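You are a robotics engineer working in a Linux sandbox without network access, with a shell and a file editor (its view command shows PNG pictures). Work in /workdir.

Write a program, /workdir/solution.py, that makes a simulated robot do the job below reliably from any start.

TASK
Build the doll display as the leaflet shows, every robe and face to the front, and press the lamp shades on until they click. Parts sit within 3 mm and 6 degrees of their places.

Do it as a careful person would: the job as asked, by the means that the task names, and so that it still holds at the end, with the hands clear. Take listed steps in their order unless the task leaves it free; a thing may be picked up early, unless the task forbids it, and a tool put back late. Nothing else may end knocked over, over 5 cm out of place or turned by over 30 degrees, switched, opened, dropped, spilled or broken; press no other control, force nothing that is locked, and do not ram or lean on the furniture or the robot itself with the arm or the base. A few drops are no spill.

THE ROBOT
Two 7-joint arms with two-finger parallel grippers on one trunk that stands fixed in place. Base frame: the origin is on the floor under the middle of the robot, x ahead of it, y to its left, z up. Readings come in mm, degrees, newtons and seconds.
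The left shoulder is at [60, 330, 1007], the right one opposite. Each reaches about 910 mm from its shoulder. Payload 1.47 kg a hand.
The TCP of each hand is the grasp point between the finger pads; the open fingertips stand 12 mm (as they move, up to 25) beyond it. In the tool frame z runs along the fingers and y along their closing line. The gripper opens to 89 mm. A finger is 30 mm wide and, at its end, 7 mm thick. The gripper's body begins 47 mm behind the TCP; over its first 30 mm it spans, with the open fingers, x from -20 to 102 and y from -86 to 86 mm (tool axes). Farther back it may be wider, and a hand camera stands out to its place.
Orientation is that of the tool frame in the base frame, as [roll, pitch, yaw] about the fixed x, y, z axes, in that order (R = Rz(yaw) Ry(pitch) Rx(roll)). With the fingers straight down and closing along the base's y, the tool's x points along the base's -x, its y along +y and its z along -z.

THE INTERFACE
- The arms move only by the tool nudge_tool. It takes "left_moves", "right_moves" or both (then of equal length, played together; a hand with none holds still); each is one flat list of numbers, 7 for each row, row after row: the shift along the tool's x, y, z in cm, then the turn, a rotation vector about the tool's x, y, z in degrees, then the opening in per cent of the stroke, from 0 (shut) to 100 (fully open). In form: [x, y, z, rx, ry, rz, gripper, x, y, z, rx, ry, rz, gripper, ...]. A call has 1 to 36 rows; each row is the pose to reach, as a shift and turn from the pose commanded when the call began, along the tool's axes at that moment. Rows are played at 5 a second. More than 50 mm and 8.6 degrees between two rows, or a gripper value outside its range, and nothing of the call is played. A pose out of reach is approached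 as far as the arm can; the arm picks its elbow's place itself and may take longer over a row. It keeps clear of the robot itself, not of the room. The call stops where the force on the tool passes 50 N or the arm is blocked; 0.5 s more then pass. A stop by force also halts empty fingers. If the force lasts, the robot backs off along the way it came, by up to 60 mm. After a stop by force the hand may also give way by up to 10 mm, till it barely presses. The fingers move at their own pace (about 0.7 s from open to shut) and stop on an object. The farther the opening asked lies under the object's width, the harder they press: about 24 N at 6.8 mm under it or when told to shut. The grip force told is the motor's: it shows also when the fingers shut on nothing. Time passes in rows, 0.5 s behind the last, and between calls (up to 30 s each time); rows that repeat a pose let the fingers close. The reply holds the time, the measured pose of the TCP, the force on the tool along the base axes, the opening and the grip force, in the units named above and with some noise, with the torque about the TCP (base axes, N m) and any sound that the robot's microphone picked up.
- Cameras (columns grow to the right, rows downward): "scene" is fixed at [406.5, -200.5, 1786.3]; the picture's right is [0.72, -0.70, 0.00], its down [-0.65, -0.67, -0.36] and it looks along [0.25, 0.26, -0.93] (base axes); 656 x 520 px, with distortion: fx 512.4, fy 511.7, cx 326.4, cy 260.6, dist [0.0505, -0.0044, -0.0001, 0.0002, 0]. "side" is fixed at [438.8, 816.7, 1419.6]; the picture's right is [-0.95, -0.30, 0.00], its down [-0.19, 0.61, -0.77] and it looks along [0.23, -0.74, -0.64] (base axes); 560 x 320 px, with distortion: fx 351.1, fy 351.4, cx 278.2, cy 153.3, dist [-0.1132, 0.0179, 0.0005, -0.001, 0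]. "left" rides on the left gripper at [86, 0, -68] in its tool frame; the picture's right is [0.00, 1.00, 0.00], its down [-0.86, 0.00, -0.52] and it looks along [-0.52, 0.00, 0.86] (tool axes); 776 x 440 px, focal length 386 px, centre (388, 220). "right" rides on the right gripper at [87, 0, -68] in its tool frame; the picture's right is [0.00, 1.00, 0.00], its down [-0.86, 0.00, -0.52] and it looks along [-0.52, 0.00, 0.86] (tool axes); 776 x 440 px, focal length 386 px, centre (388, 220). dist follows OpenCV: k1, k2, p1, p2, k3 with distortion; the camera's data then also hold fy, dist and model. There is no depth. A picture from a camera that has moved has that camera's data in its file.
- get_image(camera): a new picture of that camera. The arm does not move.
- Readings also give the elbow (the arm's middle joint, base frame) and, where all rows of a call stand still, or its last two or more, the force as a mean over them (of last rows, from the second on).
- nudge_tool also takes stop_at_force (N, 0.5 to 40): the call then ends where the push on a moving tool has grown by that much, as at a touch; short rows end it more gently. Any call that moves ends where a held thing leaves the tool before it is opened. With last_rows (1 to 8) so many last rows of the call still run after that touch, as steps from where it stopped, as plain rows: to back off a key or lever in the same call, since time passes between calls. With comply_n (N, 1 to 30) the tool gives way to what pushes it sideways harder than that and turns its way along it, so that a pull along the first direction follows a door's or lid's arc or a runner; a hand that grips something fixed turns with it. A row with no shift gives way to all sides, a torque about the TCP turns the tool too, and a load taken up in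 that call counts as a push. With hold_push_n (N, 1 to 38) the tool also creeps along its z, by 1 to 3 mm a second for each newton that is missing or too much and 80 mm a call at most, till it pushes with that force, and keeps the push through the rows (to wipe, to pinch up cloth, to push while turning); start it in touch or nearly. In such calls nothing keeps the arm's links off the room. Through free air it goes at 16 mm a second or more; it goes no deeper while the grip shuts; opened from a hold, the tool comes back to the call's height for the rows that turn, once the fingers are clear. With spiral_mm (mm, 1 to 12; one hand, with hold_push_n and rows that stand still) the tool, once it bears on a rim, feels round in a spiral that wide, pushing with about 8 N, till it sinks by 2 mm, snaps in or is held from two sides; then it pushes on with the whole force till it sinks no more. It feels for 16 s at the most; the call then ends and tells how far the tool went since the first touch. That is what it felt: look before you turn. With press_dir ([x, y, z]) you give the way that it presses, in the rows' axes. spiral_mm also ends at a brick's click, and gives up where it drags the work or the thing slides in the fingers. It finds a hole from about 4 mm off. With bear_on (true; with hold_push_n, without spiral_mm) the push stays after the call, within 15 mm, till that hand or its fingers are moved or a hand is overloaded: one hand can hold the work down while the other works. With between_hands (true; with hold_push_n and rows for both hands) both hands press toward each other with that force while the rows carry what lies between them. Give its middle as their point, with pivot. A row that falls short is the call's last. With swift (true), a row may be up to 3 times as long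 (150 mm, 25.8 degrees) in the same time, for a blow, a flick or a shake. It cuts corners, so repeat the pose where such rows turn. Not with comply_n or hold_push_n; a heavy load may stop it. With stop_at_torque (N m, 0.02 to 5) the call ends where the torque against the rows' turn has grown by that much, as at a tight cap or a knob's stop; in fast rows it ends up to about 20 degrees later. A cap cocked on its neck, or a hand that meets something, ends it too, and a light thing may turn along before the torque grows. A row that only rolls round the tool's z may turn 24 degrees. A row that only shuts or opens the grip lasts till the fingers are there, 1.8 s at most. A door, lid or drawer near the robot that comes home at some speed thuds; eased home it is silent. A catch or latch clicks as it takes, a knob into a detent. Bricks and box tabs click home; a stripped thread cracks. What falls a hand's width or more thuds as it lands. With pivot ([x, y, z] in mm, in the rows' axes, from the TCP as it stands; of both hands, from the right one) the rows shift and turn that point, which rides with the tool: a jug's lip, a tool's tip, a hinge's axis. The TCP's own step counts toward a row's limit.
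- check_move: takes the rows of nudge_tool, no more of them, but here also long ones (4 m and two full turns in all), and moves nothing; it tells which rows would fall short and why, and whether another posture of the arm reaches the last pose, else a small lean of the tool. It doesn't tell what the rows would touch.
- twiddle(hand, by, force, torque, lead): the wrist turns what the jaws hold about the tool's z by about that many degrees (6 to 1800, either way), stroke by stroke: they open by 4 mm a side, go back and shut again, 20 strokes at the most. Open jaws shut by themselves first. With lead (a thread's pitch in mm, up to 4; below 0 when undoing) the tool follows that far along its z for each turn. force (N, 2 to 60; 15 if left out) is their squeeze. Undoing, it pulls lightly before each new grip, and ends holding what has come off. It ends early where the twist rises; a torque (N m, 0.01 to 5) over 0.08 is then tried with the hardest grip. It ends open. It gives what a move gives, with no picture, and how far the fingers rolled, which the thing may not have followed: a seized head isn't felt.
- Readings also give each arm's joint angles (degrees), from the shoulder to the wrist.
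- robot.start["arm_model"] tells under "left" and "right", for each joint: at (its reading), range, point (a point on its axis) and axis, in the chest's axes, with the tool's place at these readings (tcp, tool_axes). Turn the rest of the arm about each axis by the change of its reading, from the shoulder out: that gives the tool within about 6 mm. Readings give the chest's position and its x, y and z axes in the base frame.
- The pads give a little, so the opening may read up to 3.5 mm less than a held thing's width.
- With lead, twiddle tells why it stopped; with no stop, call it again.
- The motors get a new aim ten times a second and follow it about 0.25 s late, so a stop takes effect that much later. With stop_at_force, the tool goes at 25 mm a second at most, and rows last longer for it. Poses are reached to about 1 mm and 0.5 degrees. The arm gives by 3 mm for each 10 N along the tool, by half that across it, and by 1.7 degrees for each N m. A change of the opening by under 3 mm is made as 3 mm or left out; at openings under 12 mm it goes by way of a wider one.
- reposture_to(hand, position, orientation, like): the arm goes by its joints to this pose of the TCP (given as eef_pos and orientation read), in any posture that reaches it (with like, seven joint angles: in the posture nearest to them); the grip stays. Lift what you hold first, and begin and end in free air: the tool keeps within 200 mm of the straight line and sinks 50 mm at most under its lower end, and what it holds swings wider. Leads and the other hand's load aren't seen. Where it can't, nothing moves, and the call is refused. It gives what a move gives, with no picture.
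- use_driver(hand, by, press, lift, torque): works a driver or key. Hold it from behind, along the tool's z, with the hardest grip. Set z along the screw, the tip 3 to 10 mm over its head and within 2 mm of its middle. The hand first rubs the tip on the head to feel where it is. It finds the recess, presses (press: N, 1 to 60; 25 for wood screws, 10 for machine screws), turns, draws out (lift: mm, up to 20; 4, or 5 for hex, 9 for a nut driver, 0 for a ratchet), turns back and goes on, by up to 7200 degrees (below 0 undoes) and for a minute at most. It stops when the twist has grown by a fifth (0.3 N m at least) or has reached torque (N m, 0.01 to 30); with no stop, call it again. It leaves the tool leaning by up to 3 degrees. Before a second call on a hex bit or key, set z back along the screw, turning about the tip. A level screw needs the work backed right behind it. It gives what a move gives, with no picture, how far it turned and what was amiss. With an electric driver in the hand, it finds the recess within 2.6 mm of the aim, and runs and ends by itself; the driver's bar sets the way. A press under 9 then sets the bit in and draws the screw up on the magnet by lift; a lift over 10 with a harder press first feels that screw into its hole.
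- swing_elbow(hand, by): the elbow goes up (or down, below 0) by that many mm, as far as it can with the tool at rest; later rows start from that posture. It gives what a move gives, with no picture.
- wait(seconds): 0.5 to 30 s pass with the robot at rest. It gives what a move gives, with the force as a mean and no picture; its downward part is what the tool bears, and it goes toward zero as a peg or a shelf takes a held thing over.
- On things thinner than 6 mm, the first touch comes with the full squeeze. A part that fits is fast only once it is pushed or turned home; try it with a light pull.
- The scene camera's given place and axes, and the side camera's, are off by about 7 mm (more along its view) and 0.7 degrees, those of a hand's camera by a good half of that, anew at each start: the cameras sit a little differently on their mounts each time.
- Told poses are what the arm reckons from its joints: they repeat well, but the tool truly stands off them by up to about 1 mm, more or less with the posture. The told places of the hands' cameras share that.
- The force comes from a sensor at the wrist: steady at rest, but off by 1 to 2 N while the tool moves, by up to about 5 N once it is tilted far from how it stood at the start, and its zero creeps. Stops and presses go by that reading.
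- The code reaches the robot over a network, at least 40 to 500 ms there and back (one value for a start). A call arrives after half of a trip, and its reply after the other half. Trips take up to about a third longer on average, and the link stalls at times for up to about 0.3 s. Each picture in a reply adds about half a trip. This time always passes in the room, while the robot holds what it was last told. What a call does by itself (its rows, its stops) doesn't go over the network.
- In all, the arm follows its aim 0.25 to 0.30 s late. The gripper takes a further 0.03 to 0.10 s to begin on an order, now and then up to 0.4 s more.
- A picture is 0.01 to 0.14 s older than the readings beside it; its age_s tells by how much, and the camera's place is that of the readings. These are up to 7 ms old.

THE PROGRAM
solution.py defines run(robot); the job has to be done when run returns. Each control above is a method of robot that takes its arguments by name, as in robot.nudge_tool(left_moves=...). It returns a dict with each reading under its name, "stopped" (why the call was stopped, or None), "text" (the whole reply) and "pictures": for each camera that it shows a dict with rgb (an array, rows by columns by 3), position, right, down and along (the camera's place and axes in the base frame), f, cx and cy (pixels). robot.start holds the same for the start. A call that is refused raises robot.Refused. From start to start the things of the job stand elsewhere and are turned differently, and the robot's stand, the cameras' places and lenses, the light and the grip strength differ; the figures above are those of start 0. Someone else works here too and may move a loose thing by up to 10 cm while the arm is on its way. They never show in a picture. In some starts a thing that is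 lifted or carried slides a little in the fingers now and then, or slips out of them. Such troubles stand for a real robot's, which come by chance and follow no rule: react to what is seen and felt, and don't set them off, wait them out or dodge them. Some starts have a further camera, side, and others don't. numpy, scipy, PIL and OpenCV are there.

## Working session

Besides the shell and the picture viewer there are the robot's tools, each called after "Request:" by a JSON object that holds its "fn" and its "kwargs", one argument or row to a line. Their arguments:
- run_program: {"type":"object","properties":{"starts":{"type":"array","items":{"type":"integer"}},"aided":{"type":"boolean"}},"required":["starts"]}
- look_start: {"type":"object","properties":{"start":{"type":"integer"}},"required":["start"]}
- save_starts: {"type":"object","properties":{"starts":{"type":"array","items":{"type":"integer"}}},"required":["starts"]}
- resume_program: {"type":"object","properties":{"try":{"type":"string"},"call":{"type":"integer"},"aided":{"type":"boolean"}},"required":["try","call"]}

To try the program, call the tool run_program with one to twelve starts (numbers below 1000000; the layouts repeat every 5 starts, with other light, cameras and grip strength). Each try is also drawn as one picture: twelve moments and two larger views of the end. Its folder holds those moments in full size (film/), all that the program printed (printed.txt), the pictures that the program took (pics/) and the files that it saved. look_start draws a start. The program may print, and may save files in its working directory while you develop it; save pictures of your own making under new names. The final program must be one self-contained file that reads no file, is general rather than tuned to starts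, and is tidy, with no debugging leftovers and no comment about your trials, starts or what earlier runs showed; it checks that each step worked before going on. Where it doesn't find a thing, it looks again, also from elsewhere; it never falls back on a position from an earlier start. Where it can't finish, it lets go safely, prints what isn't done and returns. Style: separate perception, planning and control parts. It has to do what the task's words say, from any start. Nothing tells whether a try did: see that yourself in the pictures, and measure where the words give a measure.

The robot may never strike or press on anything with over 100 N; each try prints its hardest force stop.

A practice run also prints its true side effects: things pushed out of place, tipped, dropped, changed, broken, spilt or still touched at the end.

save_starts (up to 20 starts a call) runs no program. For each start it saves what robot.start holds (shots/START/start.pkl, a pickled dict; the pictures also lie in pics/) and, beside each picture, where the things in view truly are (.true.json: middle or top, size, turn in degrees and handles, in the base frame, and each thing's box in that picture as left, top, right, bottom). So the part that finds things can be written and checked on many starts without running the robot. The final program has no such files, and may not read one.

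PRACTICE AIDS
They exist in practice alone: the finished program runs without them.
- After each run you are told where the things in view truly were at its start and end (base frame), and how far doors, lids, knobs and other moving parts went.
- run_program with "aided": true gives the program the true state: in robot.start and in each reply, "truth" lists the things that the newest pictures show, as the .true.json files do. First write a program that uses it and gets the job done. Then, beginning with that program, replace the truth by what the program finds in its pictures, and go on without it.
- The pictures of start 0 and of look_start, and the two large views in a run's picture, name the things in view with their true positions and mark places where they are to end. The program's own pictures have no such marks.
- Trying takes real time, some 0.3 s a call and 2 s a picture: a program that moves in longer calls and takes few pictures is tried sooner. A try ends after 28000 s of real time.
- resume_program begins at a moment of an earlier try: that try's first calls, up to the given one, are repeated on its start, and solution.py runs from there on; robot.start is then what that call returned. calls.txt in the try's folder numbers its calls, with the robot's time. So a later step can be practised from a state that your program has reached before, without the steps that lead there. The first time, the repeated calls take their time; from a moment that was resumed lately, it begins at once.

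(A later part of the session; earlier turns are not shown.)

```bash
cd /workdir && cat src/3_fit.py
```

```text
# ------------------------------------------------------------------------------------------------ perception

# Each paint's looks beside the table's grey: (red - green) and (blue - green) over brightness, and log brightness.
SWATCHES = [('grey', 0, 0, 0), ('grey', 0, 0, -0.35), ('black', 0.05, -0.02, -0.8), ('black', 0.1, -0.08, -1.4),
            ('white', 0.03, -0.01, 0.4), ('white', 0.07, -0.07, 0.15), ('red', 0.68, 0.02, 0), ('red', 0.62, 0, -0.7),
            ('red', 0.42, 0, 0.25), ('pink', 0.38, 0.11, 0.2), ('pink', 0.33, 0.1, -0.25), ('wood', 0.24, -0.22, 0.05),
            ('wood', 0.28, -0.24, -0.55), ('gold', 0.28, -0.44, -0.3), ('gold', 0.2, -0.45, 0.25), ('yellow', 0.21, -0.64, 0.1),
            ('blue', -0.15, 0.45, -0.5), ('purple', 0.25, 0.52, -0.3), ('green', -0.42, -0.3, -0.5)]
PAINTS = sorted({paint for paint, *_ in SWATCHES})
UNSEEN, EXPLAINED = len(PAINTS), len(PAINTS) + 1


def in_workspace(points):
    """Whether points lie over the part of the table that the arms can work on."""
    return np.all((points[..., :2] > (485, -560)) & (points[..., :2] < (930, 660)), axis=-1)


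class View:
    """A hand camera's picture. The camera's axes are x right, y down and z along; the fingers ride in front of it."""

    def __init__(self, picture, tool, mount, width):
        self.picture, self.tool, self.width = picture, tool, width
        self.rgb = np.asarray(picture['rgb'], np.float32)
        self.f, self.centre = picture['f'], np.array([picture['cx'], picture['cy']]) - 0.5
        self.size = np.array(self.rgb.shape[1::-1])
        self.camera, self.riders = tool @ mount, [(fingers_shape(round(width, 1)), tool)]

    def remounted(self, mount):
        return View(self.picture, self.tool, mount, self.width)

    def shows(self, point, border=0):
        return (point - self.camera.p) @ self.camera.R[:, 2] > 20 and self.contains(self.project(point), border)

    def project(self, points):
        local = (points - self.camera.p) @ self.camera.R
        return self.centre + self.f * local[..., :2] / np.maximum(local[..., 2:], 1.)

    def at_height(self, pixels, z):
        flat = (pixels - self.centre) / self.f
        rays = np.c_[flat, np.ones(len(flat))] @ self.camera.R.T
        return self.camera.p + rays * ((z - self.camera.p[2]) / np.minimum(rays[:, 2], -1e-3))[:, None]

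    def contains(self, pixels, border=3):
        return np.all((pixels > border) & (pixels < self.size - 1 - border), axis=-1)

    def sample(self, pixels):
        grid = pixels.astype(np.float32)
        return cv2.remap(self.rgb, grid[..., 0], grid[..., 1], cv2.INTER_LINEAR, borderMode=cv2.BORDER_REPLICATE)

    def cover(self, shape, pose, grow=2):
        """The pixels that a shape covers."""
        mask = np.zeros(self.rgb.shape[:2], np.uint8)
        for solid in shape.solids:
            outline = cv2.convexHull(self.project(pose(solid.points)).clip(-9999, 9999).astype(np.int32))
            cv2.fillConvexPoly(mask, outline, 1)
        return cv2.dilate(mask, np.ones((2 * grow + 1,) * 2, np.uint8)) > 0

    @cached_property
    def paints(self):
        """Each pixel's paint, judged against the grey of the table. The wooden floor counts as grey."""
        pixels = np.mgrid[4:self.size[0]:8, 4:self.size[1]:8].reshape(2, -1).T
        colours = self.rgb[pixels[:, 1], pixels[:, 0]]
        plain = (np.ptp(colours, axis=1) < 0.25 * colours.max(1)) & (colours.max(1) > 90)
        table = plain & in_workspace(self.at_height(pixels, TABLE))
        grey = np.median(colours[table], axis=0) if table.sum() > 30 else np.full(3, 140.)
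        relative = (cv2.blur(self.rgb, (3, 3)) + 2) / grey.astype(np.float32)
        red, green, blue = cv2.split(relative)
        bright = np.maximum(np.maximum(red, green), blue)
        warm, cool, level = (red - green) / bright, (blue - green) / bright, np.log(bright)
        nearest = np.argmin([(warm - w) ** 2 + (cool - c) ** 2 + 0.1 * (level - l) ** 2 for _, w, c, l in SWATCHES], axis=0)
        paints = np.array([PAINTS.index(paint) for paint, *_ in SWATCHES], np.uint8)[nearest]
        wood = np.argwhere(paints == PAINTS.index('wood'))
        paints[tuple(wood[~in_workspace(self.at_height(wood[:, ::-1], TABLE))].T)] = PAINTS.index('grey')
        for shape, pose in self.riders:
            paints[self.cover(shape, pose)] = UNSEEN
        return paints

    def paint_at(self, paints, points):
        pixels = self.project(points)
        inside = self.contains(pixels, 0)
        u, v = np.moveaxis(np.rint(pixels * inside[..., None]).astype(int), -1, 0)
        return np.where(inside, paints[v, u], UNSEEN)

    def unexplained(self, bodies):
        """The paints without those that the given shapes account for."""
        paints = self.paints.copy()
        for shape, pose in bodies:
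            paints[self.cover(shape, pose) & np.isin(paints, shape.spots[2])] = EXPLAINED
        return paints


def likeness(shape, places, turns, views, images):
    """For each pose, how well the paints in the views agree with the shape's and end at its outline (1 at best)."""
    points, normals, paints = shape.spots
    credit = np.tile(0.5 * np.isin(np.arange(EXPLAINED + 1), paints), (len(points), 1))
    credit[np.arange(len(points)), paints] = 1
    points, normals = points @ turns.transpose(0, 2, 1) + places[:, None], normals @ turns.transpose(0, 2, 1)
    total = seen = 0
    for view, image in zip(views, images):
        if not view.contains(view.project(places), -100).any():
            continue
        facing = np.einsum('hnc,hc->hn', normals, unit(view.camera.p - points[:, 0]))
        found, around = (view.paint_at(image, points + margin * normals) for margin in (0, 9))
        rim, facing = np.abs(facing) < 0.3, np.maximum(facing, 0)
        spill = np.sum(rim * (around == paints), axis=1) / (rim.sum(1) + 1)
        weight = facing * (found != UNSEEN) / facing.sum(1, keepdims=True)
        total = total + np.sum(weight * (credit[np.arange(len(paints)), found] - 0.7 * spill[:, None]), axis=1)
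        seen = seen + weight.sum(1)
    return total / np.maximum(seen, 0.6)


def spread(pixels, spacing):
    """Even samples along a polyline, as (segment, share of it); those at its sharp corners are left out."""
    steps = np.diff(pixels, axis=0)
    lengths = np.linalg.norm(steps, axis=1)
    ends = np.r_[0, np.cumsum(lengths)]
    at = np.arange(spacing / 2, min(ends[-1], 6000), spacing)
    segment, before, after = (np.clip(np.searchsorted(ends, at + d) - 1, 0, len(steps) - 1) for d in (0, -1.5, 1.5))
    smooth = np.sum(unit(steps[before]) * unit(steps[after]), axis=1) > 0.6
    return segment[smooth], ((at - ends[segment]) / np.maximum(lengths[segment], 1e-9))[smooth]


class Outline:
    """The edges of a shape that a view should show: points on the shape, outward normals in the picture, tones."""

    def __init__(self, shape, pose, view, blockers=(), spacing=3.):
        rows, first, eye = [np.zeros((0, 9))], 0, view.camera.p
        everywhere = pose(shape.points)
        for index, piece in enumerate(shape.solids + shape.marks):
            start, first = first, first + len(piece.points)
            points = everywhere[start:first]
            if piece.tone is None or ((points - eye) @ view.camera.R[:, 2]).min() < 10:
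                continue
            pixels = view.project(points)
            if isinstance(piece, Solid):
                order = cv2.convexHull(pixels.astype(np.float32), clockwise=True, returnPoints=False)[:, 0]
                order, facing = np.r_[order, order[0]], np.ones(len(points), bool)
            else:
                order = np.arange(len(points))
                facing = np.sum(piece.normals @ pose.R.T * unit(eye - points), axis=1) > piece.grazing
                if not facing.any():
                    continue
            segment, share = spread(pixels[order], spacing)
            a, b = order[segment], order[segment + 1]
            way = unit(pixels[b] - pixels[a])
            rows.append(np.c_[start + a, start + b, share, -way[:, 1], way[:, 0], np.full(len(a), index),
                              np.tile(piece.tone, (len(a), 1))][facing[a]])
        rows = np.concatenate(rows)
        a, b, share = rows[:, 0].astype(int), rows[:, 1].astype(int), rows[:, 2:3]
        points = shape.points[a] * (1 - share) + shape.points[b] * share
        world = pose(points)
        seen = view.contains(view.project(world))
        seen[seen] &= ~shape.hides(pose, eye, world[seen], -0.8, rows[seen, 5].astype(int))
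        for other, other_pose in list(blockers) + [rider for rider in view.riders if rider[0] is not shape]:
            seen[seen] &= ~other.hides(other_pose, eye, world[seen], 0.8)
        self.view, self.points, self.rows = view, points[seen], rows[seen]
        self.normals, self.tones = rows[seen, 3:5], rows[seen, 6:]
        self.allowance = max(1., shape.roughness * view.f / np.linalg.norm(pose(shape.centre) - eye))  # pixels that an edge may be off

    def across(self, pose):
        """Where the points fall, in pixels along their normals."""
        return np.sum(self.view.project(pose(self.points)) * self.normals, axis=1)

    def edge_strength(self, pose, reach):
        """How strong an edge of the right tone lies at each half pixel along each normal."""
        offsets = np.arange(-reach, reach + 0.01, 0.5)
        lines = self.view.project(pose(self.points))[:, None] + offsets[:, None] * self.normals[:, None]
        sideways = self.normals[:, None, ::-1] * [1, -1]
        colours = sum(self.view.sample(lines + k * sideways) for k in (-1, 0, 1)) / 3
        inward = -2 * gaussian_filter1d(colours, 1.2, axis=1, order=1)
        size = np.linalg.norm(inward, axis=2)
        toned = np.einsum('nsc,nc->ns', inward, self.tones)
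        return np.where(self.tones.any(1)[:, None], np.clip(2.5 * toned, 0, size), size)


def nearest_edges(strength, reach, width):
    """Offset (px) and strength of the most telling edge on each search line."""
    offsets = np.arange(-reach, reach + 0.01, 0.5)
    before, here, after = strength[:, :-2], strength[:, 1:-1], strength[:, 2:]
    merit = np.where((here > before) & (here >= after), here / (here + 12) * np.exp(-(offsets[1:-1] / width) ** 2 / 2), 0)
    best = merit.argmax(1)[:, None]
    before, here, after = (np.take_along_axis(v, best, 1)[:, 0] for v in (before, here, after))
    shift = np.clip(0.25 * (before - after) / np.minimum(before - 2 * here + after, -1e-6), -0.25, 0.25)
    return offsets[best[:, 0] + 1] + shift, np.where(merit.max(1) > 0, here, 0)


class Fit:
    """The pose at which a shape's edges lie on those in the views.

    slack is how far the guess may be off, along and about the given axes, with turns about a point of the shape.
    score is the share of the edge samples that were met, count their number.
    """

    def __init__(self, shape, guess, views, slack, blockers=(), axes=np.eye(3), pivot=None):
        self.guess, self.slack, self.axes, self.blockers = guess, np.array(slack, float), axes, blockers
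        self.sights = [(shape, view) for view in views]
        self.pivot = guess(shape.centre if pivot is None else pivot)
        self.state = np.zeros(len(slack))
        for breadth in (1., 0.25):
            self.search(breadth)
        for width in (2., 1.2, 0.7):
            self.refine(width)

    @property
    def pose(self):
        return self.pose_at(self.state)

    def pose_at(self, state):
        move = state * self.slack
        return self.guess.turned(self.axes @ move[3:6], self.pivot).shifted(self.axes @ move[:3])

    def sighted_at(self, state):
        """The pose to be drawn in each view."""
        return [self.pose_at(state)] * len(self.sights)

    def linearise(self, spacing):
        """The outlines with their poses, and how their samples move with the state."""
        steps = np.r_[np.zeros((1, len(self.state))), 1e-3 * np.eye(len(self.state))]
        outlines, slopes = [], [np.zeros((0, len(self.state)))]
        for (shape, view), poses in zip(self.sights, zip(*(self.sighted_at(self.state + step) for step in steps))):
            outline = Outline(shape, poses[0], view, self.blockers, spacing * max(1., shape.radius / 70))
            if len(outline.points):
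                places = np.array([outline.across(pose) for pose in poses])
                outlines.append((outline, poses[0]))
                slopes.append(1e3 * (places[1:] - places[0]).T)
        return outlines, np.concatenate(slopes)

    def search(self, breadth):
        """A random search over the slack that narrows in on the best overlap with strong edges."""
        outlines, slopes = self.linearise(4.5)
        if not outlines:
            return
        extent = breadth * np.percentile(np.linalg.norm(slopes, axis=1), 90)
        reach = int(np.clip(1.5 * extent + 3, 4, 90))
        strength = np.concatenate([outline.edge_strength(pose, reach) for outline, pose in outlines])
        strength = (strength / (strength + 12)).astype(np.float32)
        strength[:, [0, -1]] = 0
        random, lines = np.random.default_rng(0), np.arange(len(strength))
        tries, scatter = np.zeros((1, 6)), 0.7 * breadth
        for count in (1500, 600, 600, 600):
            tries = np.r_[tries, random.choice(tries, count) + scatter * random.normal(size=(count, 6))]
            blur = max(1., 0.25 * extent * scatter / breadth)
            table = gaussian_filter1d(maximum_filter1d(strength, 2 * int(blur) + 1, axis=1), blur, axis=1)
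            columns = np.clip(np.rint(2 * (tries @ slopes.T + reach)), 0, 4 * reach).astype(int)
            merit = table[lines, columns].mean(1) - 0.004 * np.sum((tries + self.state) ** 2, axis=1)
            tries, scatter = tries[np.argsort(-merit)[:20]], 0.35 * scatter
        self.state = self.state + tries[0]

    def refine(self, width):
        """A robust least-squares step onto the edges within about width pixels."""
        self.outlines, slopes = self.linearise(3.)
        self.score = self.count = 0
        if not self.outlines:
            return
        strength = np.concatenate([outline.edge_strength(pose, 6) for outline, pose in self.outlines])
        offsets, strength = nearest_edges(strength, 6, 1.5 * width)
        step = np.zeros(len(self.state))
        for _ in range(5):
            weights = strength ** 2 / (strength ** 2 + 100) / (1 + ((offsets - slopes @ step) / width) ** 2) ** 2
            normal = slopes.T @ (weights[:, None] * slopes) + np.eye(len(step))
            step = np.linalg.solve(normal, slopes.T @ (weights * offsets) - self.state)
        self.state = self.state + step
        allowed = np.concatenate([np.full(len(outline.points), outline.allowance) for outline, _ in self.outlines])
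        met = (np.abs(offsets - slopes @ step) < allowed) & (strength > 4)
        shifts = slopes[:, :3] / self.slack[:3]
        floor = 0.01 * np.sum(shifts ** 2) * np.eye(3)
        weakest = eigvalsh(shifts[met].T @ shifts[met] + met.mean() * floor, shifts.T @ shifts + floor)[0]
        self.score, self.count, self.weakest = met.mean(), int(met.sum()), weakest


def simplest_fit(shape, guess, views, slack, *details):
    """Like Fit, but a thing is taken to have shifted or turned much only where that explains the views better."""
    best, found = -1, None
    for shifted, turned in (0.12, 0.12), (1, 0.12), (0.12, 1), (1, 1), (3.5, 3.5):
        cost = 0.025 * (shifted + turned)
        if 0.97 - cost > best:
            fit = Fit(shape, guess, views, np.repeat([shifted, turned], 3) * slack, *details)
            if fit.score - cost > best:
                best, found = fit.score - cost, fit
    return found


class MountFit(Fit):
    """A camera's mount, refined on its own fingers and on a thing that it saw from several places."""

    def __init__(self, hand_view, shape, guess, views):
        self.guess, self.pivot, self.axes, self.blockers = guess, guess.p, np.eye(3), ()
        self.slack, self.state = np.array([4, 4, 4, 0.1, 0.1, 1, 2, 2, 2, 0.5, 0.5, 0.5]), np.zeros(12)
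        self.sights = [(hand_view.riders[0][0], hand_view)] * 3 + [(shape, view) for view in views]
        for width in (3., 2., 2., 1.2, 0.7, 0.7):
            self.refine(width)
        self.mount = hand_view.camera @ self.error(self.state)

    def error(self, state):
        move = (state * self.slack)[6:]
        return Pose(move[:3], rotation('xyz', *move[3:]))

    def sighted_at(self, state):
        back, poses = self.error(state).inverse(), [Pose()] * 3 + [self.pose_at(state)] * (len(self.sights) - 3)
        return [view.camera @ back @ view.camera.inverse() @ pose for (_, view), pose in zip(self.sights, poses)]


def fingers_view(views):
    """A view in the tool frame in which the background of several pictures is washed out, and the mount that fits it."""
    picture = dict(views[0].picture, rgb=np.percentile([view.rgb for view in views], 75, axis=0))
    view = View(picture, Pose(), views[0].tool.inverse() @ views[0].camera, views[0].width)
    for slack in (7, 2):
        seen = Fit(view.riders[0][0], Pose(), [view], [slack] * 3 + [0.5] * 3, pivot=view.camera.p).pose
        view = view.remounted(seen.inverse() @ view.camera)
    return view


def best_spin(shape, pose, views, blockers):
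    """The pose turned about its own axis so that the shape's edges agree best with the views."""
    def merit(turned):
        outlines = [Outline(shape, turned, view, blockers, 2.) for view in views]
        strength = np.concatenate([[]] + [o.edge_strength(turned, 2)[:, 2:-2].max(1) for o in outlines if len(o.points)])
        return np.sum(strength / (strength + 15) - 0.4)
    best = max((pose @ Pose.upright((0, 0, 0), spin) for spin in range(0, 360, 8)), key=merit)
    return best if merit(best) > merit(pose) + 4 else pose


def propose(shape, views, known, level, lying, count=3):
    """Likely poses of a shape, best first, from the paints that the known shapes leave unexplained.

    Its lowest point is sought near the given level: either upright, or lying in any way.
    """
    random, images = np.random.default_rng(0), [view.unexplained(known) for view in views]
    main = np.bincount(shape.spots[2]).argmax()
    seeds = np.concatenate([view.at_height(2. * np.argwhere(image[::2, ::2] == main)[:, ::-1],
                                           level + (12 if lying else shape.centre[2]))
                            for view, image in zip(views, images)])
    seeds = seeds[in_workspace(seeds)]
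    if not len(seeds):
        return []
    cells = np.unique(np.rint(seeds[:, :2] / 4), axis=0) * 4
    # A try is x and y of the middle, height of the lowest point, heading, lean and spin.
    tries = np.c_[random.choice(cells, 2500), np.full(2500, level), random.uniform(0, 360, (2500, 3)) * [1, 0.5 * lying, lying]]
    scatter = np.array([0.4 * shape.radius] * 2 + [12 * lying, 40, 25 * lying, 60 * lying])
    corners = shape.points[ConvexHull(shape.points).vertices][::1 + len(shape.points) // 300] - shape.centre
    for _ in range(6):
        turns = rotation('ZYZ', *tries[:, 3:].T)
        places = np.c_[tries[:, :2], np.maximum(tries[:, 2], level) - (turns[:, 2] @ corners.T).min(1)] - turns @ shape.centre
        merit = likeness(shape, places, turns, views, images) * in_workspace(tries)
        order, leaders = np.argsort(-merit), []
        while len(order) and len(leaders) < count + 2:
            near = np.linalg.norm(tries[order, :2] - tries[order[0], :2], axis=1) < min(shape.radius, 30)
            leaders.append(order[near][:6])
            order = order[~near]
        best = [(merit[group[0]], Pose(places[group[0]], turns[group[0]])) for group in leaders]
        tries = tries[np.concatenate(leaders)]
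        tries = np.r_[tries, random.choice(tries, 700) + scatter * random.normal(size=(700, 6))]
        scatter = 0.55 * scatter
    return [pose for merit, pose in best[:count] if merit > 0.35]
```

```bash
cd /workdir && cat src/2_kit.py; cat dev/dbg.py; cat dev/mk.sh
```

```text
# ------------------------------------------------------------------------------------------------ the kit

TABLE = 740.
SPINS = 40      # steps in which a turn about a thing's axis is planned
UPRIGHT = 1.3   # the greatest lean that counts as none
OVERHANG = 6.8  # of a leaf's top, when it has tipped against the side of its slot


def peg(radius, z, at, tone=unit([0, 1, 0.3])):
    return lathe([(radius, z), (radius, z + 8), (radius - 0.9, z + 11)], 'wood', tone, at, 16)


def dais_shape():
    size = (-80, 80), (-150, 150), (1, 19.6)
    solids = [box(*size, 'black', None), box((-76, -12), (-95, 95), (19, 20.1), 'red', None)]
    solids += [peg(3.85, 19.7, (-46, y)) for y in (-60, 0, 60)] + [peg(4.9, 20, (26, y), LIGHT) for y in (-75, 75)]
    marks = lacquered(*size, DARK) + [frame((-76, -12), (-95, 95), 20.1, RED)]
    marks += [frame((64.9, 71.1), (y - 43.2, y + 43.2), 19.6, DARK) for y in (-90, 0, 90)]
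    marks += [frame((-59.45, -32.55), (y - 13.45, y + 13.45), 19.6, ANY) for y in (-122, 122)]
    return Shape(solids, marks)


def step_shape():
    size = (-27.8, 27.8), (-134.8, 134.8), (0.5, 39.8)
    return Shape([box(*size, 'red', None)] + [peg(3.7, 39.8, (0, y)) for y in (-42, 42)],
                 lacquered(*size, RED) + [Mark(ring(4.5, 39.8, (0, y), 16), UP, DARK) for y in (-110, 110)])


def body_shape(paint, radius, height, top, collar):
    """A dome with a hole on top; collar gives the latitude and the spread of each of the robe's V-shaped edges."""
    waist, rise = height / 4, 0.75 * height
    profile = [(0.92 * radius, 0), (0.97 * radius, 0.04 * height), (0.992 * radius, 0.12 * height)]
    profile += arc(radius, waist, 1.025 * rise, 0, int(np.degrees(np.arccos(4.2 / radius))))
    marks = [motif(radius, waist, rise, [(0, low), (wide, 70), (wide - 4.5, 77)], side * unit([0, 1, 1]))
             for (low, wide), side in zip(collar, (1, -1, 1))]

    def white(points):
        longitude = np.degrees(np.abs(np.arctan2(points[:, 1], -points[:, 0])))
        latitude = np.degrees(np.arcsin(np.clip((points[:, 2] - waist) / rise, -1, 1)))
        low, wide = collar[0]
        return (longitude < wide * np.minimum(1, (latitude - low) / (70 - low))) | ((longitude < 22) & (np.abs(latitude + 5) < 13))

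    return Shape([lathe(profile, paint)], marks + [Mark(ring(4.15, top, count=20), UP, DARK)], white)


def head_shape(headgear, marks):
    hairline = [(0, -70), (45, -58), (70, -32), (75.6, -10), (72.1, 6), (62, 24), (40, 40.8), (20, 47), (0, 49.5)]

    def white(points):
        radius = np.hypot(points[:, 0], points[:, 1])
        longitude, latitude = np.degrees([np.arctan2(points[:, 1], -points[:, 0]), np.arctan2(points[:, 2] - 27, radius)])
        return (np.hypot(longitude / 74, (latitude + 11) / 59.5) < 1) & (radius > 4.5)

    return Shape([lathe(arc(12.6, 27, 12.6), 'black'), lathe([(2.6, 0), (4, 3), (4, 16)], 'wood', count=16), *headgear],
                 [motif(12.6, 27, 12.6, hairline, LIGHT), *marks], white)


def bare_head_shape():
    return head_shape([lathe(arc(4.7, 42, 4.7), 'black', DARK, count=16)], [Mark(ring(4.25, 44.5, count=20), UP, LIGHT)])


def hatted_head_shape():
    return head_shape([lathe([(8, 38), (4.06, 47)], 'black', DARK, count=20), box((5.4, 7), (-3.15, 3.15), (41, 62.4), 'black', DARK)],
                      [Mark(ring(4.06, 47, count=24), UP, LIGHT), frame((5.4, 7), (-3.15, 3.15), 62.4, LIGHT)])


def crowned_head_shape():
    star = ring(1, 49.9, count=24)
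    star[:, :2] *= np.resize([11.75, 10.25, 8.8, 10.25], 25)[:, None]
    return head_shape([lathe([(5, 39), (11.4, 49.9)], 'gold', None, count=6)], [Mark(star, UP, unit([1, 0.8, 0]))])


def stem_shape():
    return Shape([lathe([(2.8, 0), (4.2, 3), (4.2, 13)], 'black', count=16),
                  lathe([(11.85, 13), (11.85, 15.9), (5.5, 19)], 'black', DARK),
                  lathe([(5.5, 19), (5.5, 55)], 'black', count=24),
                  lathe([(5.5, 55), (9.87, 61.4), (9.87, 62.9)], 'black'),
                  lathe([(3.1, 62.9), (3.1, 69), (2.1, 72.8)], 'gold', None, count=16)], [Mark(ring(2.1, 72.8, count=16), UP, LIGHT)])


def shade_shape():
    profile = [(9.6, 0), (14, 4), (15.8, 8), (17.1, 12), (17.4, 16.5), (17.45, 21), (16.3, 25), (13.6, 29.5), (12.6, 33)]
    return Shape([lathe(profile, 'white'), lathe([(11.45, 33), (11.45, 35.2)], 'black')])


def leaf_shape():
    panel = [(-39.2, 3.2), (39.2, 3.2), (39.2, 150.6), (-39.2, 150.6), (-39.2, 3.2)]
    marks = [Mark([(2.94 * side, y, z) for y, z in panel[::side]], [side, 0, 0], unit([1, 0.6, -0.6]), 0.03) for side in (-1, 1)]
    return Shape([box((-2.6, 2.6), (-42.5, 42.5), (0, 154.5), 'gold')], marks + [frame((-2.4, 2.4), (-42.1, 42.1), 155, ANY)])


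def tree_shape(paint, tone):
    """A pot and a crown, on which the blossoms or fruits lie in a golden spiral."""
    turns = rotation('ZY', 107 - 137.5 * np.arange(20), np.degrees(np.arccos(0.91 - 0.0435 * np.arange(20))))
    marks = [Mark(turn[:, 2] * [19.9, 19.9, 22.1] + 46 * UP + ring(2.2, 0, count=10) @ turn.T, turn[:, 2], unit(tone))
             for turn in turns]
    return Shape([box((-13, 13), (-13, 13), (0, 21.3), 'wood'), lathe([(2.5, 21.3), (2.5, 34)], 'black', count=12),
                  lathe([(2.5, 31), (16.7, 38.2)] + arc(18.45, 46.2, 22.45, 0), paint)], marks, roughness=0.8)


def block_shape(x, y, height):
    return Shape([box((-x, x), (-y, y), (0, height), 'wood')], [frame((-x, x), (-y, y), height, LIGHT)])


@dataclass(frozen=True, eq=False)
class Kind:
    """What is known of a sort of thing."""
    shape: Shape
    symmetry: int = 1          # so many turns about its axis serve alike
    width: float = 0           # between the pads
    girth: float = 0           # what the open fingers have to pass
    bites: tuple = ()          # best first: height, offset toward the hand, pad's corner (1: the camera's), distance from its edges
    sides: tuple = (1, 0, 0)   # every nth of the hand's spins suits its sides, from which on, and what any other costs
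    tilt: float = 45           # the hand's lean that shows it best
    entry: float = 0           # how far it slides into or onto its seat
    weight: float = 0.4        # newtons, at the most
    keyed: bool = False        # whether its seat takes it only when turned right
    play: tuple = (0.1, 0.1)   # how far it may lean where it stands, about its x and y
    holes: tuple = ()          # of a holder: where things stand in it


def body_kind(paint, large):
    if large:
        shape = body_shape(paint, 25.9, 47, 46.35, [(35.9, 49.5), (47.6, 31.5), (53, 22.6)])
        return Kind(shape, width=50.5, girth=52, bites=((11.75, 0, -1, 6.7),), entry=11)
    shape = body_shape(paint, 21.9, 40, 39, [(29.8, 57), (43.1, 36.5), (49.8, 26.2)])
    return Kind(shape, width=43, girth=44, bites=((10, 0, -1, 5.5),), entry=11)


def head_kind(shape):
    return Kind(shape, width=24.5, girth=26, bites=((27, 0, -1, 6),), sides=(5, 0, 4), entry=15)


def tree_kind(paint, tone):
    return Kind(tree_shape(paint, tone), 4, 37.2, 42, ((46, 0, -1, 12),), tilt=40, entry=8, keyed=True)


BARE_HEAD = head_kind(bare_head_shape())
STEP = Kind(step_shape(), 2, 56, 58, ((24, 0, -1, 12), (24, 22, -1, 12)), (20, 10, np.inf), entry=11, weight=3, keyed=True)
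STEM = Kind(stem_shape(), SPINS, 12, 24, ((40, 0, 1, 5),), tilt=28, entry=13)
SHADE = Kind(shade_shape(), SPINS, 34.4, 35, ((18.5, 0, -1, 10),), entry=9.5)
LEAF = Kind(leaf_shape(), 2, 85.5, 86, ((143, 0, -1, 7), (147, 0, -1, 5), (149, 0, -1, 4)), (20, 0, np.inf), 30, 14,
            keyed=True, play=(0.5, 4))

# The things that parts stand on or in; they stay where they are. A holder's holes come in the order in which it is packed.
FIXTURES = {
    'dais': Kind(dais_shape()),
    'rack': Kind(block_shape(52.5, 68.6, 22), holes=tuple(
        Pose((0, y, 6), rotation('xyz', 0, lean, 90)) for y, lean in ((-38.6, -3), (51.1, 3), (6.1, 3)))),
    'head block': Kind(block_shape(45, 75, 24), holes=tuple(
        Pose((x, y, 8.4)) for x, y in ((-26, -28), (-26, 28), (26, 56), (26, 0), (26, -56)))),
    'stem block': Kind(block_shape(25, 55, 22), holes=(Pose((0, -28, 9)), Pose((0, 28, 9)))),
}

# The leaflet's steps in their order: the part, its kind, its holder, what it goes on, and where.
LEAFLET = [
    ('step', STEP, None, 'dais', (26, 0, 20)),
    ('blue body', body_kind('blue', True), None, 'step', (0, 42, 40)),
    ('purple body', body_kind('purple', True), None, 'step', (0, -42, 40)),
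    ('hatted head', head_kind(hatted_head_shape()), 'head block', 'blue body', (0, 0, 31)),
    ('crowned head', head_kind(crowned_head_shape()), 'head block', 'purple body', (0, 0, 31)),
    ('right stem', STEM, 'stem block', 'step', (0, -110, 27)),
    ('left stem', STEM, 'stem block', 'step', (0, 110, 27)),
    ('left shade', SHADE, None, 'left stem', (0, 0, 63)),
    ('right shade', SHADE, None, 'right stem', (0, 0, 63)),
    ('right leaf', LEAF, 'rack', 'dais', (68, -90, 6)),
    ('left leaf', LEAF, 'rack', 'dais', (68, 90, 6)),
    ('middle leaf', LEAF, 'rack', 'dais', (68, 0, 6)),
    ('pink body', body_kind('pink', False), None, 'dais', (-46, 60, 20)),
    ('yellow body', body_kind('yellow', False), None, 'dais', (-46, 0, 20)),
    ('green body', body_kind('green', False), None, 'dais', (-46, -60, 20)),
    ('left bare head', BARE_HEAD, 'head block', 'pink body', (0, 0, 24)),
    ('middle bare head', BARE_HEAD, 'head block', 'yellow body', (0, 0, 24)),
    ('right bare head', BARE_HEAD, 'head block', 'green body', (0, 0, 24)),
    ('green tree', tree_kind('green', (1, 0, -0.3)), None, 'dais', (-46, 122, 12)),
    ('pink tree', tree_kind('pink', (0, 1, 0.7)), None, 'dais', (-46, -122, 12)),
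]


# ------------------------------------------------------------------------------------------------ the hand

def fingertip(width):
    """How far beyond the TCP the fingers end at an opening."""
    return np.sqrt(55 ** 2 - (width / 2 - 8.93) ** 2) - 29.76


def slab(half, y, root, end, round_off):
    """A layer of a finger, with rounded corners at its end."""
    corner = [(half - round_off * (1 - np.cos(a)), end - round_off * (1 - np.sin(a))) for a in np.radians([0, 30, 60, 90])]
    return Solid([(side * x, face, z) for x, z in corner + [(half, root)] for side in (-1, 1) for face in y], 'black', DARK)


@lru_cache(200)
def fingers_shape(width):
    """Both fingers in the tool frame: pad, plate, bar and knuckle."""
    tip, solids = fingertip(width), []
    for side in (-1, 1):
        def layer(inner, outer):
            return side * (width / 2 + inner), side * (width / 2 + outer)
        solids += [slab(14.7, layer(0, 1.8), tip - 40, tip - 0.9, 2.8), slab(15.85, layer(1.8, 6.9), tip - 38, tip, 3.2),
                   slab(7.7, layer(6.9, 13.9), tip - 40, tip - 8.5, 4), box((-19, 19), layer(2, 24), (tip - 56, tip - 35), 'black', None)]
    return Shape(solids)


@lru_cache(200)
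def hand_cloud(width, whole=True):
    """Points all over the whole hand, or only its fingers, in the tool frame."""
    def tapered(*levels):
        return Solid([(i * x, j * y, z) for x, y, z in levels for i in (-1, 1) for j in (-1, 1)])
    fingers = fingers_shape(width).solids
    bulk = [tapered((20, width / 2 + 25, fingertip(width) - 45), (22, width / 2 + 44, -62), (22, width / 2 + 44, -76)),
            tapered((23, 54, -45), (40, 46, -150)), box((-56, -30), (-18, 18), (-119, -79)),
            box((20, 109), (-17, 17), (-100, -63)), lathe([(44, -150), (44, -280)], count=12)] if whole else []
    return np.concatenate([solid.points for solid in fingers + bulk] + [solid.surface(6)[0] for solid in fingers]
                          + [solid.surface(14)[0] for solid in bulk]).astype(np.float32)


def leaning(heading, tilt):
    """The hand's rotation with its fingers tilted from straight down toward a heading, the camera on the upper side."""
    return rotation('ZY', heading, -np.asarray(tilt)) @ np.diag([1., -1, -1])


# ======================= dev hooks =======================
import pickle, time, traceback, sys, os
np.set_printoptions(precision=1,suppress=True,linewidth=200)
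_LOG=open('log.txt','w',buffering=1); _T0=time.time(); _ST=dict(n=0,t=0,calls=0,truth=None)
def log(*a): print('[%4d %4.0f c%d]'%(time.time()-_T0,_ST['t'],_ST['calls']),*a,file=_LOG)
_print=print
def print(*a,**k):
    _print(*a,**k)
    if 'file' not in k: log('PRINT',*a)
def ht(R): return '(%d,%d)'%(round(np.degrees(np.arctan2(R[0,1],-R[1,1]))),round(np.degrees(np.arcsin(R[2,0]))))
def eul(R): return Rotation.from_matrix(R).as_euler('xyz',degrees=True)
class Spy:
    def __init__(s,r): s.r=r; s.start=r.start; s.Refused=r.Refused
    def __getattr__(s,n):
        def f(**k):
            _ST['calls']+=1
            try: r=getattr(s.r,n)(**k)
            except s.Refused as e: log('REFUSED',n,str(e)[:150]); raise
            _ST['t']=r.get('time',_ST['t'])
            if n=='get_image': _ST['truth']=r.get('truth')
            o={a:b for a,b in k.items() if not a.endswith('moves')}
            if n=='check_move' and 'every row is in reach' not in r['text']: log('   check:',r['text'][:300].replace('\n',' | '))
            if n=='reposture_to' and _ST['b'].scene.held_by(_ST['b'].arms[k['hand']=='right']): log('   SWING WITH LOAD')
            if n=='reposture_to' and VERBOSE: log('   repo',np.array(r[k['hand']+'_eef_pos']),np.array(k['like']).astype(int),np.array(r[k['hand']+'_joint angles']).astype(int))
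            if n=='nudge_tool':
                h='left' if 'left_moves' in k else 'right'
                extra=[l.replace('the force on the tool changed by as much as was asked','FORCE').replace('; the commanded pose is now the measured one','') for l in r['text'].split('\n') if not l.startswith(('left_','right_','time','chest','truth')) and 'joints allow' not in l]
                if 'press_dir' in o: o.pop('press_dir')
                if 'hold_push_n' in o or o.get('stop_at_force',0) not in (0,3,15) or r['stopped'] or VERBOSE: log('   nudge',h[0],len(k[h+'_moves'])//7,o,np.array(r[h+'_eef_pos']),'F',np.array(r[h+'_contact_force']),np.array(r[h+'_joint angles']).astype(int) if VERBOSE else '','w%.1f'%r[h+'_width'],' | '.join(extra)[:330])
                elif any('heard' in l for l in extra): log('   sound',extra)
            return r
        return f
VERBOSE=False
def _wrap(cls,name,after):
    old=getattr(cls,name)
    def new(*a,**k):
        r=old(*a,**k); after(r,*a,**k); return r
    setattr(cls,name,new)
def _looked(v,arm):
    _ST['n']+=1; v.n=_ST['n']; v.picture['n']=v.n
    sc=_ST['b'].scene
    st={n:(t.pose.p,t.pose.R,getattr(t.base,'name',getattr(t.base,'hand',None))) for n,t in sc.things.items() if t.known}
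    pickle.dump(dict(pic=v.picture,tool=(v.tool.p,v.tool.R),mount=(arm.mount.p,arm.mount.R),w=v.width,hand=arm.hand,state=st,truth=_ST['truth']),open('v%03d.pkl'%v.n,'wb'))
    log('  look',v.n,arm.hand[0],arm.pose.p,ht(arm.pose.R),'w%.1f'%arm.width,'ag%d'%arm.chain.agility(arm.joints))
_wrap(Arm,'look',_looked)
def _true(thing,pose):
    T=_ST['truth']
    if isinstance(T,dict): T=T.get('things')
    if not T: return ''
    key={'hatted':'hatted','crowned':'crowned'}.get(thing.name.split()[0],thing.name.split()[-1])
    c=pose(thing.shape.centre); L=[t for t in T if key in t['name']]
    if not L: return ''
    t=min(L,key=lambda t:np.linalg.norm(np.array(t['centre'])-c))
    if np.linalg.norm(np.array(t['centre'])-c)>25: return ''
    return 'TRUE d%s foot %g yaw %g tilt %g'%(np.array(t['centre'][:2])-c[:2],t['foot_top_z'][0],wrap(t['yaw']+90),t['tilt'])
_acc=Scene.accept
def _accept(s,thing,fit,*a):
    before=thing.pose; r=_acc(s,thing,fit,*a); d=before.inverse()@fit.pose
    ns=[v.picture.get('n') for _,v in fit.sights]
    log('  fit',thing.name,'held' if thing.held else '',ns,'OK' if r else 'FAIL','%.2f/%d'%(fit.score,fit.count),'d',fit.pose.p-before.p,eul(d.R),'at',fit.pose.p,eul(fit.pose.R),_true(thing,fit.pose))
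    pickle.dump((thing.name,ns,fit.pose.p,fit.pose.R,fit.score),_FITS); _FITS.flush()
    return r
_FITS=open('fits.pkl','wb')
Scene.accept=_accept
_wrap(Scene,'find',lambda r,s,t,v:log('  find',t.name,r,*((t.pose.p,eul(t.pose.R)) if r else ())))
_wrap(Planner,'transfer',lambda r,s,t,*a:(t.held and r and r.base is t.support and not r.sink>1) or log('  plan',t.name,*((r.arm.hand,ht((t.pose@r.grip).R),ht((r.target@r.grip).R),getattr(r.base,'name',None),r.target.p,round(r.target.yaw,1),'grip',r.grip.p,eul(r.grip.R)) if r else ['NONE'])))
_wrap(Builder,'pick',lambda r,s,t,tr:log('  lifted',t.base.force))
_wrap(Builder,'withdraw',lambda r,s,a,t,*x,**k:log('  PLACED',t.name,'seated',t.seated,'turn %.1f'%t.turn))
_wrap(Arm,'set_fingers',lambda r,a,o:log('   fingers',o,'w%.1f'%a.width,a.pose.p,'F',a.force))
_wrap(Builder,'calibrate',lambda r,s,a:(pickle.dump((a.mount.p,a.mount.R),open('mount_%s.pkl'%a.hand,'wb')),log('  mount',a.mount.p,eul(a.mount.R))))
_ins=Builder.insert
def _insert(s,arm,thing,goal,sink):
    log('  insert',thing.name,'goal',goal.p)
    try: return _ins(s,arm,thing,goal,sink)
    finally: log('  inserted, tool-goal',arm.pose.p-goal.p,'F',arm.force)
Builder.insert=_insert
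_fp=Builder.advance
def _advance(s,thing):
    log('=====',thing.name,s.attempts[thing]); _save(s); return _fp(s,thing)
Builder.advance=_advance
_np=Builder.next_part
def _next(s):
    if not ONLY: return _np(s)
    return next((t for t in s.scene.parts if any(o in t.name for o in ONLY) and not s.in_place(t) and not (t.entered and s.attempts[t]>=6)),None)
Builder.next_part=_next
_insp=Builder.inspect
def _inspect(s):
    log('===== inspect'); _save(s); return _insp(s)
Builder.inspect=_inspect
ONLY=[]; RESUME=None; LIMIT=2
class Enough(Exception): pass
_rec=Builder.recover
def _recover(s,*a,**k):
    _ST['rec']=_ST.get('rec',0)+1
    if _ST['rec']>LIMIT: raise Enough()
    _save(s); return _rec(s,*a,**k)
Builder.recover=_recover
def _save(b):
    S=dict(things={n:(getattr(t.base,'name',getattr(t.base,'hand',None)),t.local and (t.local.p,t.local.R),{k:v for k,v in vars(t).items() if isinstance(v,(bool,int,np.bool_))}) for n,t in b.scene.things.items()},
           arms=[((a.mount.p,a.mount.R),a.opening) for a in b.arms],start=_ST['start'])
    pickle.dump(S,open('state_c%d.pkl'%_ST['calls'],'wb'))
def _load(spy):
    import glob
    global RESUME
    if isinstance(RESUME,list): RESUME=min(RESUME,key=lambda r:abs(float(open('/workdir/runs/%s/calls.txt'%r[0]).read().split('\n')[r[1]-1].split()[1])-spy.start['time']))
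    S=pickle.load(open(glob.glob('/workdir/runs/%s*/state_c%d.pkl'%RESUME)[0],'rb')); now=spy.start; spy.start=_ST['start']=S['start']
    b=Builder(spy); _ST['calls']=RESUME[1]; now=spy.r.wait(seconds=.5); _ST['calls']+=1
    for a,(m,o) in zip(b.arms,S['arms']):
        a.note(now); a.mount=Pose(*m); a.opening=o; pickle.dump(m,open('mount_%s.pkl'%a.hand,'wb'))
    for n,(base,loc,v) in S['things'].items():
        t=b.scene.things[n]; t.base={**b.scene.things,'left':b.arms[0],'right':b.arms[1]}.get(base); t.local=loc and Pose(*loc); vars(t).update(v)
    b.begin=lambda:None
    return b
MAIN=lambda b:b.build()
def run(robot):
    _ST['start']=robot.start
    b=_ST['b']=_load(Spy(robot)) if RESUME else Builder(Spy(robot))
    try: MAIN(b)
    except Enough: print('ENOUGH')
    except Exception: print(traceback.format_exc()[-900:])
    log('END')
#!/bin/bash
# mk.sh [extra python lines] -> dev build ; mk.sh final -> clean build
cd /workdir; python3 - "$@" <<'P'
import sys,glob
s='\n\n\n'.join(open(f).read().strip('\n') for f in sorted(glob.glob('src/[0-9]*.py')))+'\n'
if sys.argv[1:]!=['final']: s+=open('dev/dbg.py').read()+'\n'.join(sys.argv[1:])+'\n'
compile(s,'solution.py','exec'); open('solution.py','w').write(s); print(len(s.split('\n')),'lines')
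P
```

```bash
cd /workdir && cat dev/lg.sh; grep -n "=====\|PRINT" runs/032_start38/log.txt | tail -32 | cut -c1-120
```

```text
#!/bin/bash
# lg.sh run from-pattern [n] [exclude-regex]
sed -n "/$2/,\$p" runs/$1*/log.txt | grep -Ev "${4:-XXXX}" | head -${3:-60} | sed -E 's/^\[ *[0-9]+ +[0-9]+ (c[0-9]+)\] */\1 /; s/  +/ /g; s/\[ /[/g; s/ \]/]/g; s/stopped in row/row/; s/ \((left|right) hand\)//' | sed -E 's/; the commanded pose now lies.*got//; s/stop_at_force/saf/' | cut -c1-${W:-200}
181:[ 556  317 c202] ===== left stem 1
204:[ 592  356 c228] ===== left shade 1
228:[ 634  399 c256] ===== right shade 1
252:[ 677  438 c280] ===== right leaf 1
275:[ 722  483 c306] ===== left leaf 1
298:[ 764  524 c328] ===== middle leaf 1
326:[ 804  562 c353] ===== pink body 1
349:[ 841  601 c379] ===== yellow body 1
373:[ 886  645 c407] ===== green body 1
396:[ 924  681 c432] ===== left bare head 1
419:[ 957  713 c454] ===== middle bare head 1
442:[ 992  747 c479] ===== right bare head 1
465:[1023  781 c504] ===== green tree 1
589:[1254  943 c644] PRINT green tree: it didn't go in
622:[1294  974 c672] ===== right leaf 2
649:[1349 1032 c701] ===== right leaf 3
660:[1372 1052 c713] ===== green tree 2
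778:[1554 1200 c846] PRINT green tree: it didn't go in
811:[1584 1231 c873] ===== left stem 2
831:[1608 1265 c893] PRINT left stem: the left stem isn't where it was
884:[1699 1325 c944] ===== hatted head 2
887:[1714 1362 c948] ===== green body 2
894:[1721 1371 c957] ===== left bare head 2
897:[1727 1379 c963] ===== right bare head 2
901:[1734 1390 c970] ===== green tree 3
951:[1801 1456 c1025] ===== green tree 4
960:[1818 1476 c1037] ===== pink tree 1
1078:[1978 1626 c1170] PRINT pink tree: it didn't go in
1111:[2010 1659 c1199] ===== pink tree 2
1127:[2034 1687 c1213] ===== inspect
1151:[2061 1714 c1238] ===== middle leaf 2
1156:[2067 1728 c1241] ===== inspect
```

```bash
cd /workdir && W=190 dev/lg.sh 032_start38 "green tree" 70 | cut -c1-200
```

```text
c50 find green tree True [714.8 484.3 740.] [0. 0. -3.1]
c50 find pink tree True [570.2 423.4 740.] [0. 0. 19.5]
c50 ===== step 1
c50 plan step left (-90,35) (-92,35) dais [751.6 57.8 760.] -2.5 grip [0. 2.6 33.] [-180. -35. -90.]
c57 look 13 l [590. 77.3 825.4] (-90,35) w66.8 ag99
c57 fit step [13] OK 0.88/150 d [1.1 -0.2 -0.1] [0. 0. 0.2] at [591.1 74.5 739.9] [0. 0. 0.1] TRUE d[-1.1 -0.5] foot 740 yaw 0 tilt 0
c60 look 14 l [590.9 76.8 773.1] (-90,35) w66.8 ag100
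c60 fit step [14] OK 0.93/152 d [-0.2 0.2 -0.9] [0. -0. 0.] at [590.8 74.8 739.1] [0. -0. 0.1] TRUE d[-0.8 -0.8] foot 740 yaw 0 tilt 0
c62 fingers 0 w56.0 [591.2 77.8 773.3] F [-0.4 0.7 0.5]
c63 lifted [0. 0.2 -2.1]
c64 look 15 l [590.6 77.4 792.1] (-90,35) w56.0 ag100
c64 fit step held [15] OK 0.92/113 d [0.2 0.2 -0.7] [0.1 0. 0.1] at [590.4 74.5 758.1] [0.1 0. 0.2] TRUE d[-0.4 -0.5] foot 759 yaw 0 tilt 0
c67 look 16 l [753.6 100.7 816.] (-92,36) w56.0 ag47
c67 fit step held [16] OK 0.91/111 d [0.1 -0. 0.4] [-0.1 0. -0.] at [753.4 97.6 782.4] [-0.3 -0.1 -2.2] TRUE d[-0.4 0.2] foot 782 yaw -2 tilt 0
c67 fit dais [16] OK 0.93/150 d [1.3 -0.2 0.] [-0. -0. 0.1] at [726.9 58.7 740.] [-0. -0. -2.4] TRUE d[-0.9 0.3] foot 740 yaw -2 tilt 0
c71 look 17 l [753.2 60.3 811.] (-93,35) w56.0 ag39
c71 fit step held [17] OK 0.93/114 d [0. 0. 0.] [0. 0. -0.] at [753. 57.5 777.4] [0.1 0. -2.6] TRUE d[-1. 0.6] foot 777 yaw -3 tilt 0
c71 fit dais [16, 17] OK 0.94/367 d [-0. -0.6 0.1] [-0. 0. -0.] at [726.8 58.1 740.1] [-0. 0. -2.4] TRUE d[-0.8 0.9] foot 740 yaw -2 tilt 0
c71 insert step goal [753. 59.9 793.6]
c73 nudge l 24 {'saf': 6} [752.8 60. 794.] F [-1. 0.7 1.1] w56.0 row 16: FORCE
c73 inserted, tool-goal [-0.2 0.1 0.4] F [-1. 0.7 1.1]
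c74 fingers 67 w67.5 [752.8 60. 793.9] F [0.1 0.4 -0.2]
c76 look 18 l [752.9 59.7 846.1] (-93,35) w67.5 ag38
c76 fit step [18] OK 0.91/155 d [0.4 -0.2 0.1] [-0.3 0.3 0.] at [753. 56.9 760.5] [-0.3 0.2 -2.4] TRUE d[-1.1 -0.] foot 760 yaw -2 tilt 0
c76 PLACED step seated True turn 0.0
c76 ===== blue body 1
c76 plan blue body right (5,45) (16,45) step [754.8 98.9 800.] -2.4 grip [-4.5 -1.5 28.3] [180. -45. 18.]
c83 look 19 r [831.6 -155. 822.7] (5,45) w60.9 ag85
c83 fit blue body [19] OK 0.90/200 d [0.1 0.2 0.] [-0. -0. 0.9] at [836.8 -154.7 740.] [-0. -0. -12.3] TRUE d[0.2 -0.3] foot 740 yaw -12 tilt 0
c86 look 20 r [832. -154.8 768.6] (6,45) w60.9 ag84
c86 fit blue body [20] OK 0.89/252 d [-0.2 0.1 0.] [-0. -0. -0.] at [836.6 -154.5 740.] [-0. -0. -12.4] TRUE d[0.4 -0.5] foot 740 yaw -12 tilt 0
c88 fingers 0 w49.7 [831.9 -154.8 768.6] F [-0.8 -1. -2.1]
c89 lifted [-0.7 -0.7 -2.4]
c90 look 21 r [832.2 -155.2 787.3] (6,45) w49.7 ag84
c90 fit blue body held [21] OK 0.91/236 d [0.2 0.2 0.6] [0.1 -0.4 0.] at [837. -154.8 759.3] [0.1 -0.4 -12.4] TRUE d[0.1 -0.2] foot 759 yaw -12 tilt 0
c93 look 22 r [710.8 87.3 848.2] (16,45) w49.7 ag91
c93 fit blue body held [22] OK 0.91/235 d [0. 0. 0.] [-0. -0. 0.] at [715.4 88.4 820.2] [-0.2 -0.2 -2.4] TRUE d[-0.3 -0.5] foot 819 yaw -2 tilt 0
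c93 fit step [22] OK 0.92/195 d [-1.2 0.2 0.] [0. -0. -0.1] at [751.9 57.1 760.] [0. -0. -2.5] TRUE d[0.1 -0.1] foot 760 yaw -2 tilt 0
c97 look 23 r [748.8 98.1 845.3] (16,45) w49.7 ag91
c97 fit blue body held [23] OK 0.89/230 d [-0. -0. 0.] [0. 0. 0.] at [753.4 99.2 817.3] [-0.2 -0.1 -2.3] TRUE d[-0.3 -0.3] foot 817 yaw -2 tilt 0
c97 fit step [22, 23] OK 0.94/324 d [0.1 0. -0.1] [-0. 0. -0.] at [752. 57.2 759.9] [-0. 0. -2.5] TRUE d[0. -0.2] foot 760 yaw -2 tilt 0
c97 insert blue body goal [749.3 97.9 828.]
c99 nudge r 24 {'saf': 6} [749.4 98.4 828.6] F [-1. -0.9 -0.7] w49.7 row 19: FORCE
c99 inserted, tool-goal [0.1 0.5 0.6] F [-1. -0.9 -0.7]
c100 fingers 61 w61.6 [749.5 98.4 828.8] F [-0.7 -0.8 -1.4]
c102 look 24 r [750.1 97.8 882.9] (15,44) w61.6 ag89
c102 fit blue body [24] OK 0.91/201 d [-0.1 0.1 -0.] [-0. 0.1 -0.] at [753.9 99.7 800.6] [-0. -0.2 -2.7] TRUE d[0.2 -0.7] foot 800 yaw -2 tilt 0
c102 PLACED blue body seated True turn -0.2
c102 ===== purple body 1
c102 plan purple body right (15,45) (16,45) step [750.2 15.8 800.] -2.5 grip [-4.5 -1.5 28.3] [180. -45. 18.]
c108 look 25 r [590.1 -249.1 822.1] (15,45) w61.6 ag79
c108 fit purple body [25] OK 0.92/205 d [0.1 0.1 0.] [0. -0. 0.1] at [594.9 -247.9 740.] [0. -0. -2.9] TRUE d[0.1 -0.1] foot 740 yaw -2 tilt 0
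c111 look 26 r [590. -249.1 768.7] (15,45) w61.6 ag95
c111 fit purple body [26] OK 0.90/258 d [-0.1 0.2 0.] [-0. -0.1 0.4] at [594.8 -247.7 740.] [-0. -0.1 -2.5] TRUE d[0.2 -0.3] foot 740 yaw -2 tilt 0
c113 fingers 0 w49.7 [590.3 -249. 768.9] F [-0.7 -0.7 -1.4]
c114 lifted [-0.4 -0.7 -1.9]
c115 look 27 r [590. -249.2 787.] (15,45) w49.7 ag89
c115 fit purple body held [27] OK 0.87/227 d [0.4 0. 0.3] [0. -0.3 -0.] at [595. -247.9 758.4] [0. -0.3 -2.5] TRUE d[0.2 -0.1] foot 759 yaw -2 tilt 0
c118 SWING WITH LOAD
c121 look 28 r [706.8 3.8 849.9] (15,44) w49.7 ag76
c121 fit purple body held [28] OK 0.88/230 d [0. -0. 0.2] [-0. 0. 0.] at [711.6 5. 821.5] [-0.2 0. -2.4] TRUE d[0.4 -0.1] foot 820 yaw -2 tilt 0
c121 fit step [28] OK 0.93/180 d [-0.1 -0.3 -0.3] [-0. -0. 0.2] at [752. 57.5 759.7] [-0. -0. -2.3] TRUE d[0. -0.5] foot 760 yaw -2 tilt 0
c125 look 29 r [745.4 14.1 845.7] (15,44) w49.7 ag83
c125 fit purple body held [29] OK 0.90/236 d [-0. 0. 0.1] [0. 0.1 -0.] at [750.2 15.5 817.4] [0.2 -0. -2.2] TRUE d[-0.2 -0.4] foot 816 yaw -2 tilt 0
c125 fit step [28, 29] OK 0.96/297 d [0.1 0. -0.3] [0. 0. -0.] at [752.1 57.5 759.7] [0. 0. -2.3] TRUE d[-0.1 -0.5] foot 760 yaw -2 tilt 0
c125 insert purple body goal [745.5 14.3 828.3]
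c127 nudge r 24 {'saf': 6} [745.5 14.5 829.1] F [-0.6 -0.5 -0.9] w49.7 row 18: FORCE
c127 inserted, tool-goal [-0. 0.2 0.8] F [-0.6 -0.5 -0.9]
c128 fingers 61 w61.6 [745.4 14.3 828.8] F [-0.7 -0.6 -1.4]
c130 look 30 r [745.3 14.5 883.4] (15,44) w61.6 ag82
```

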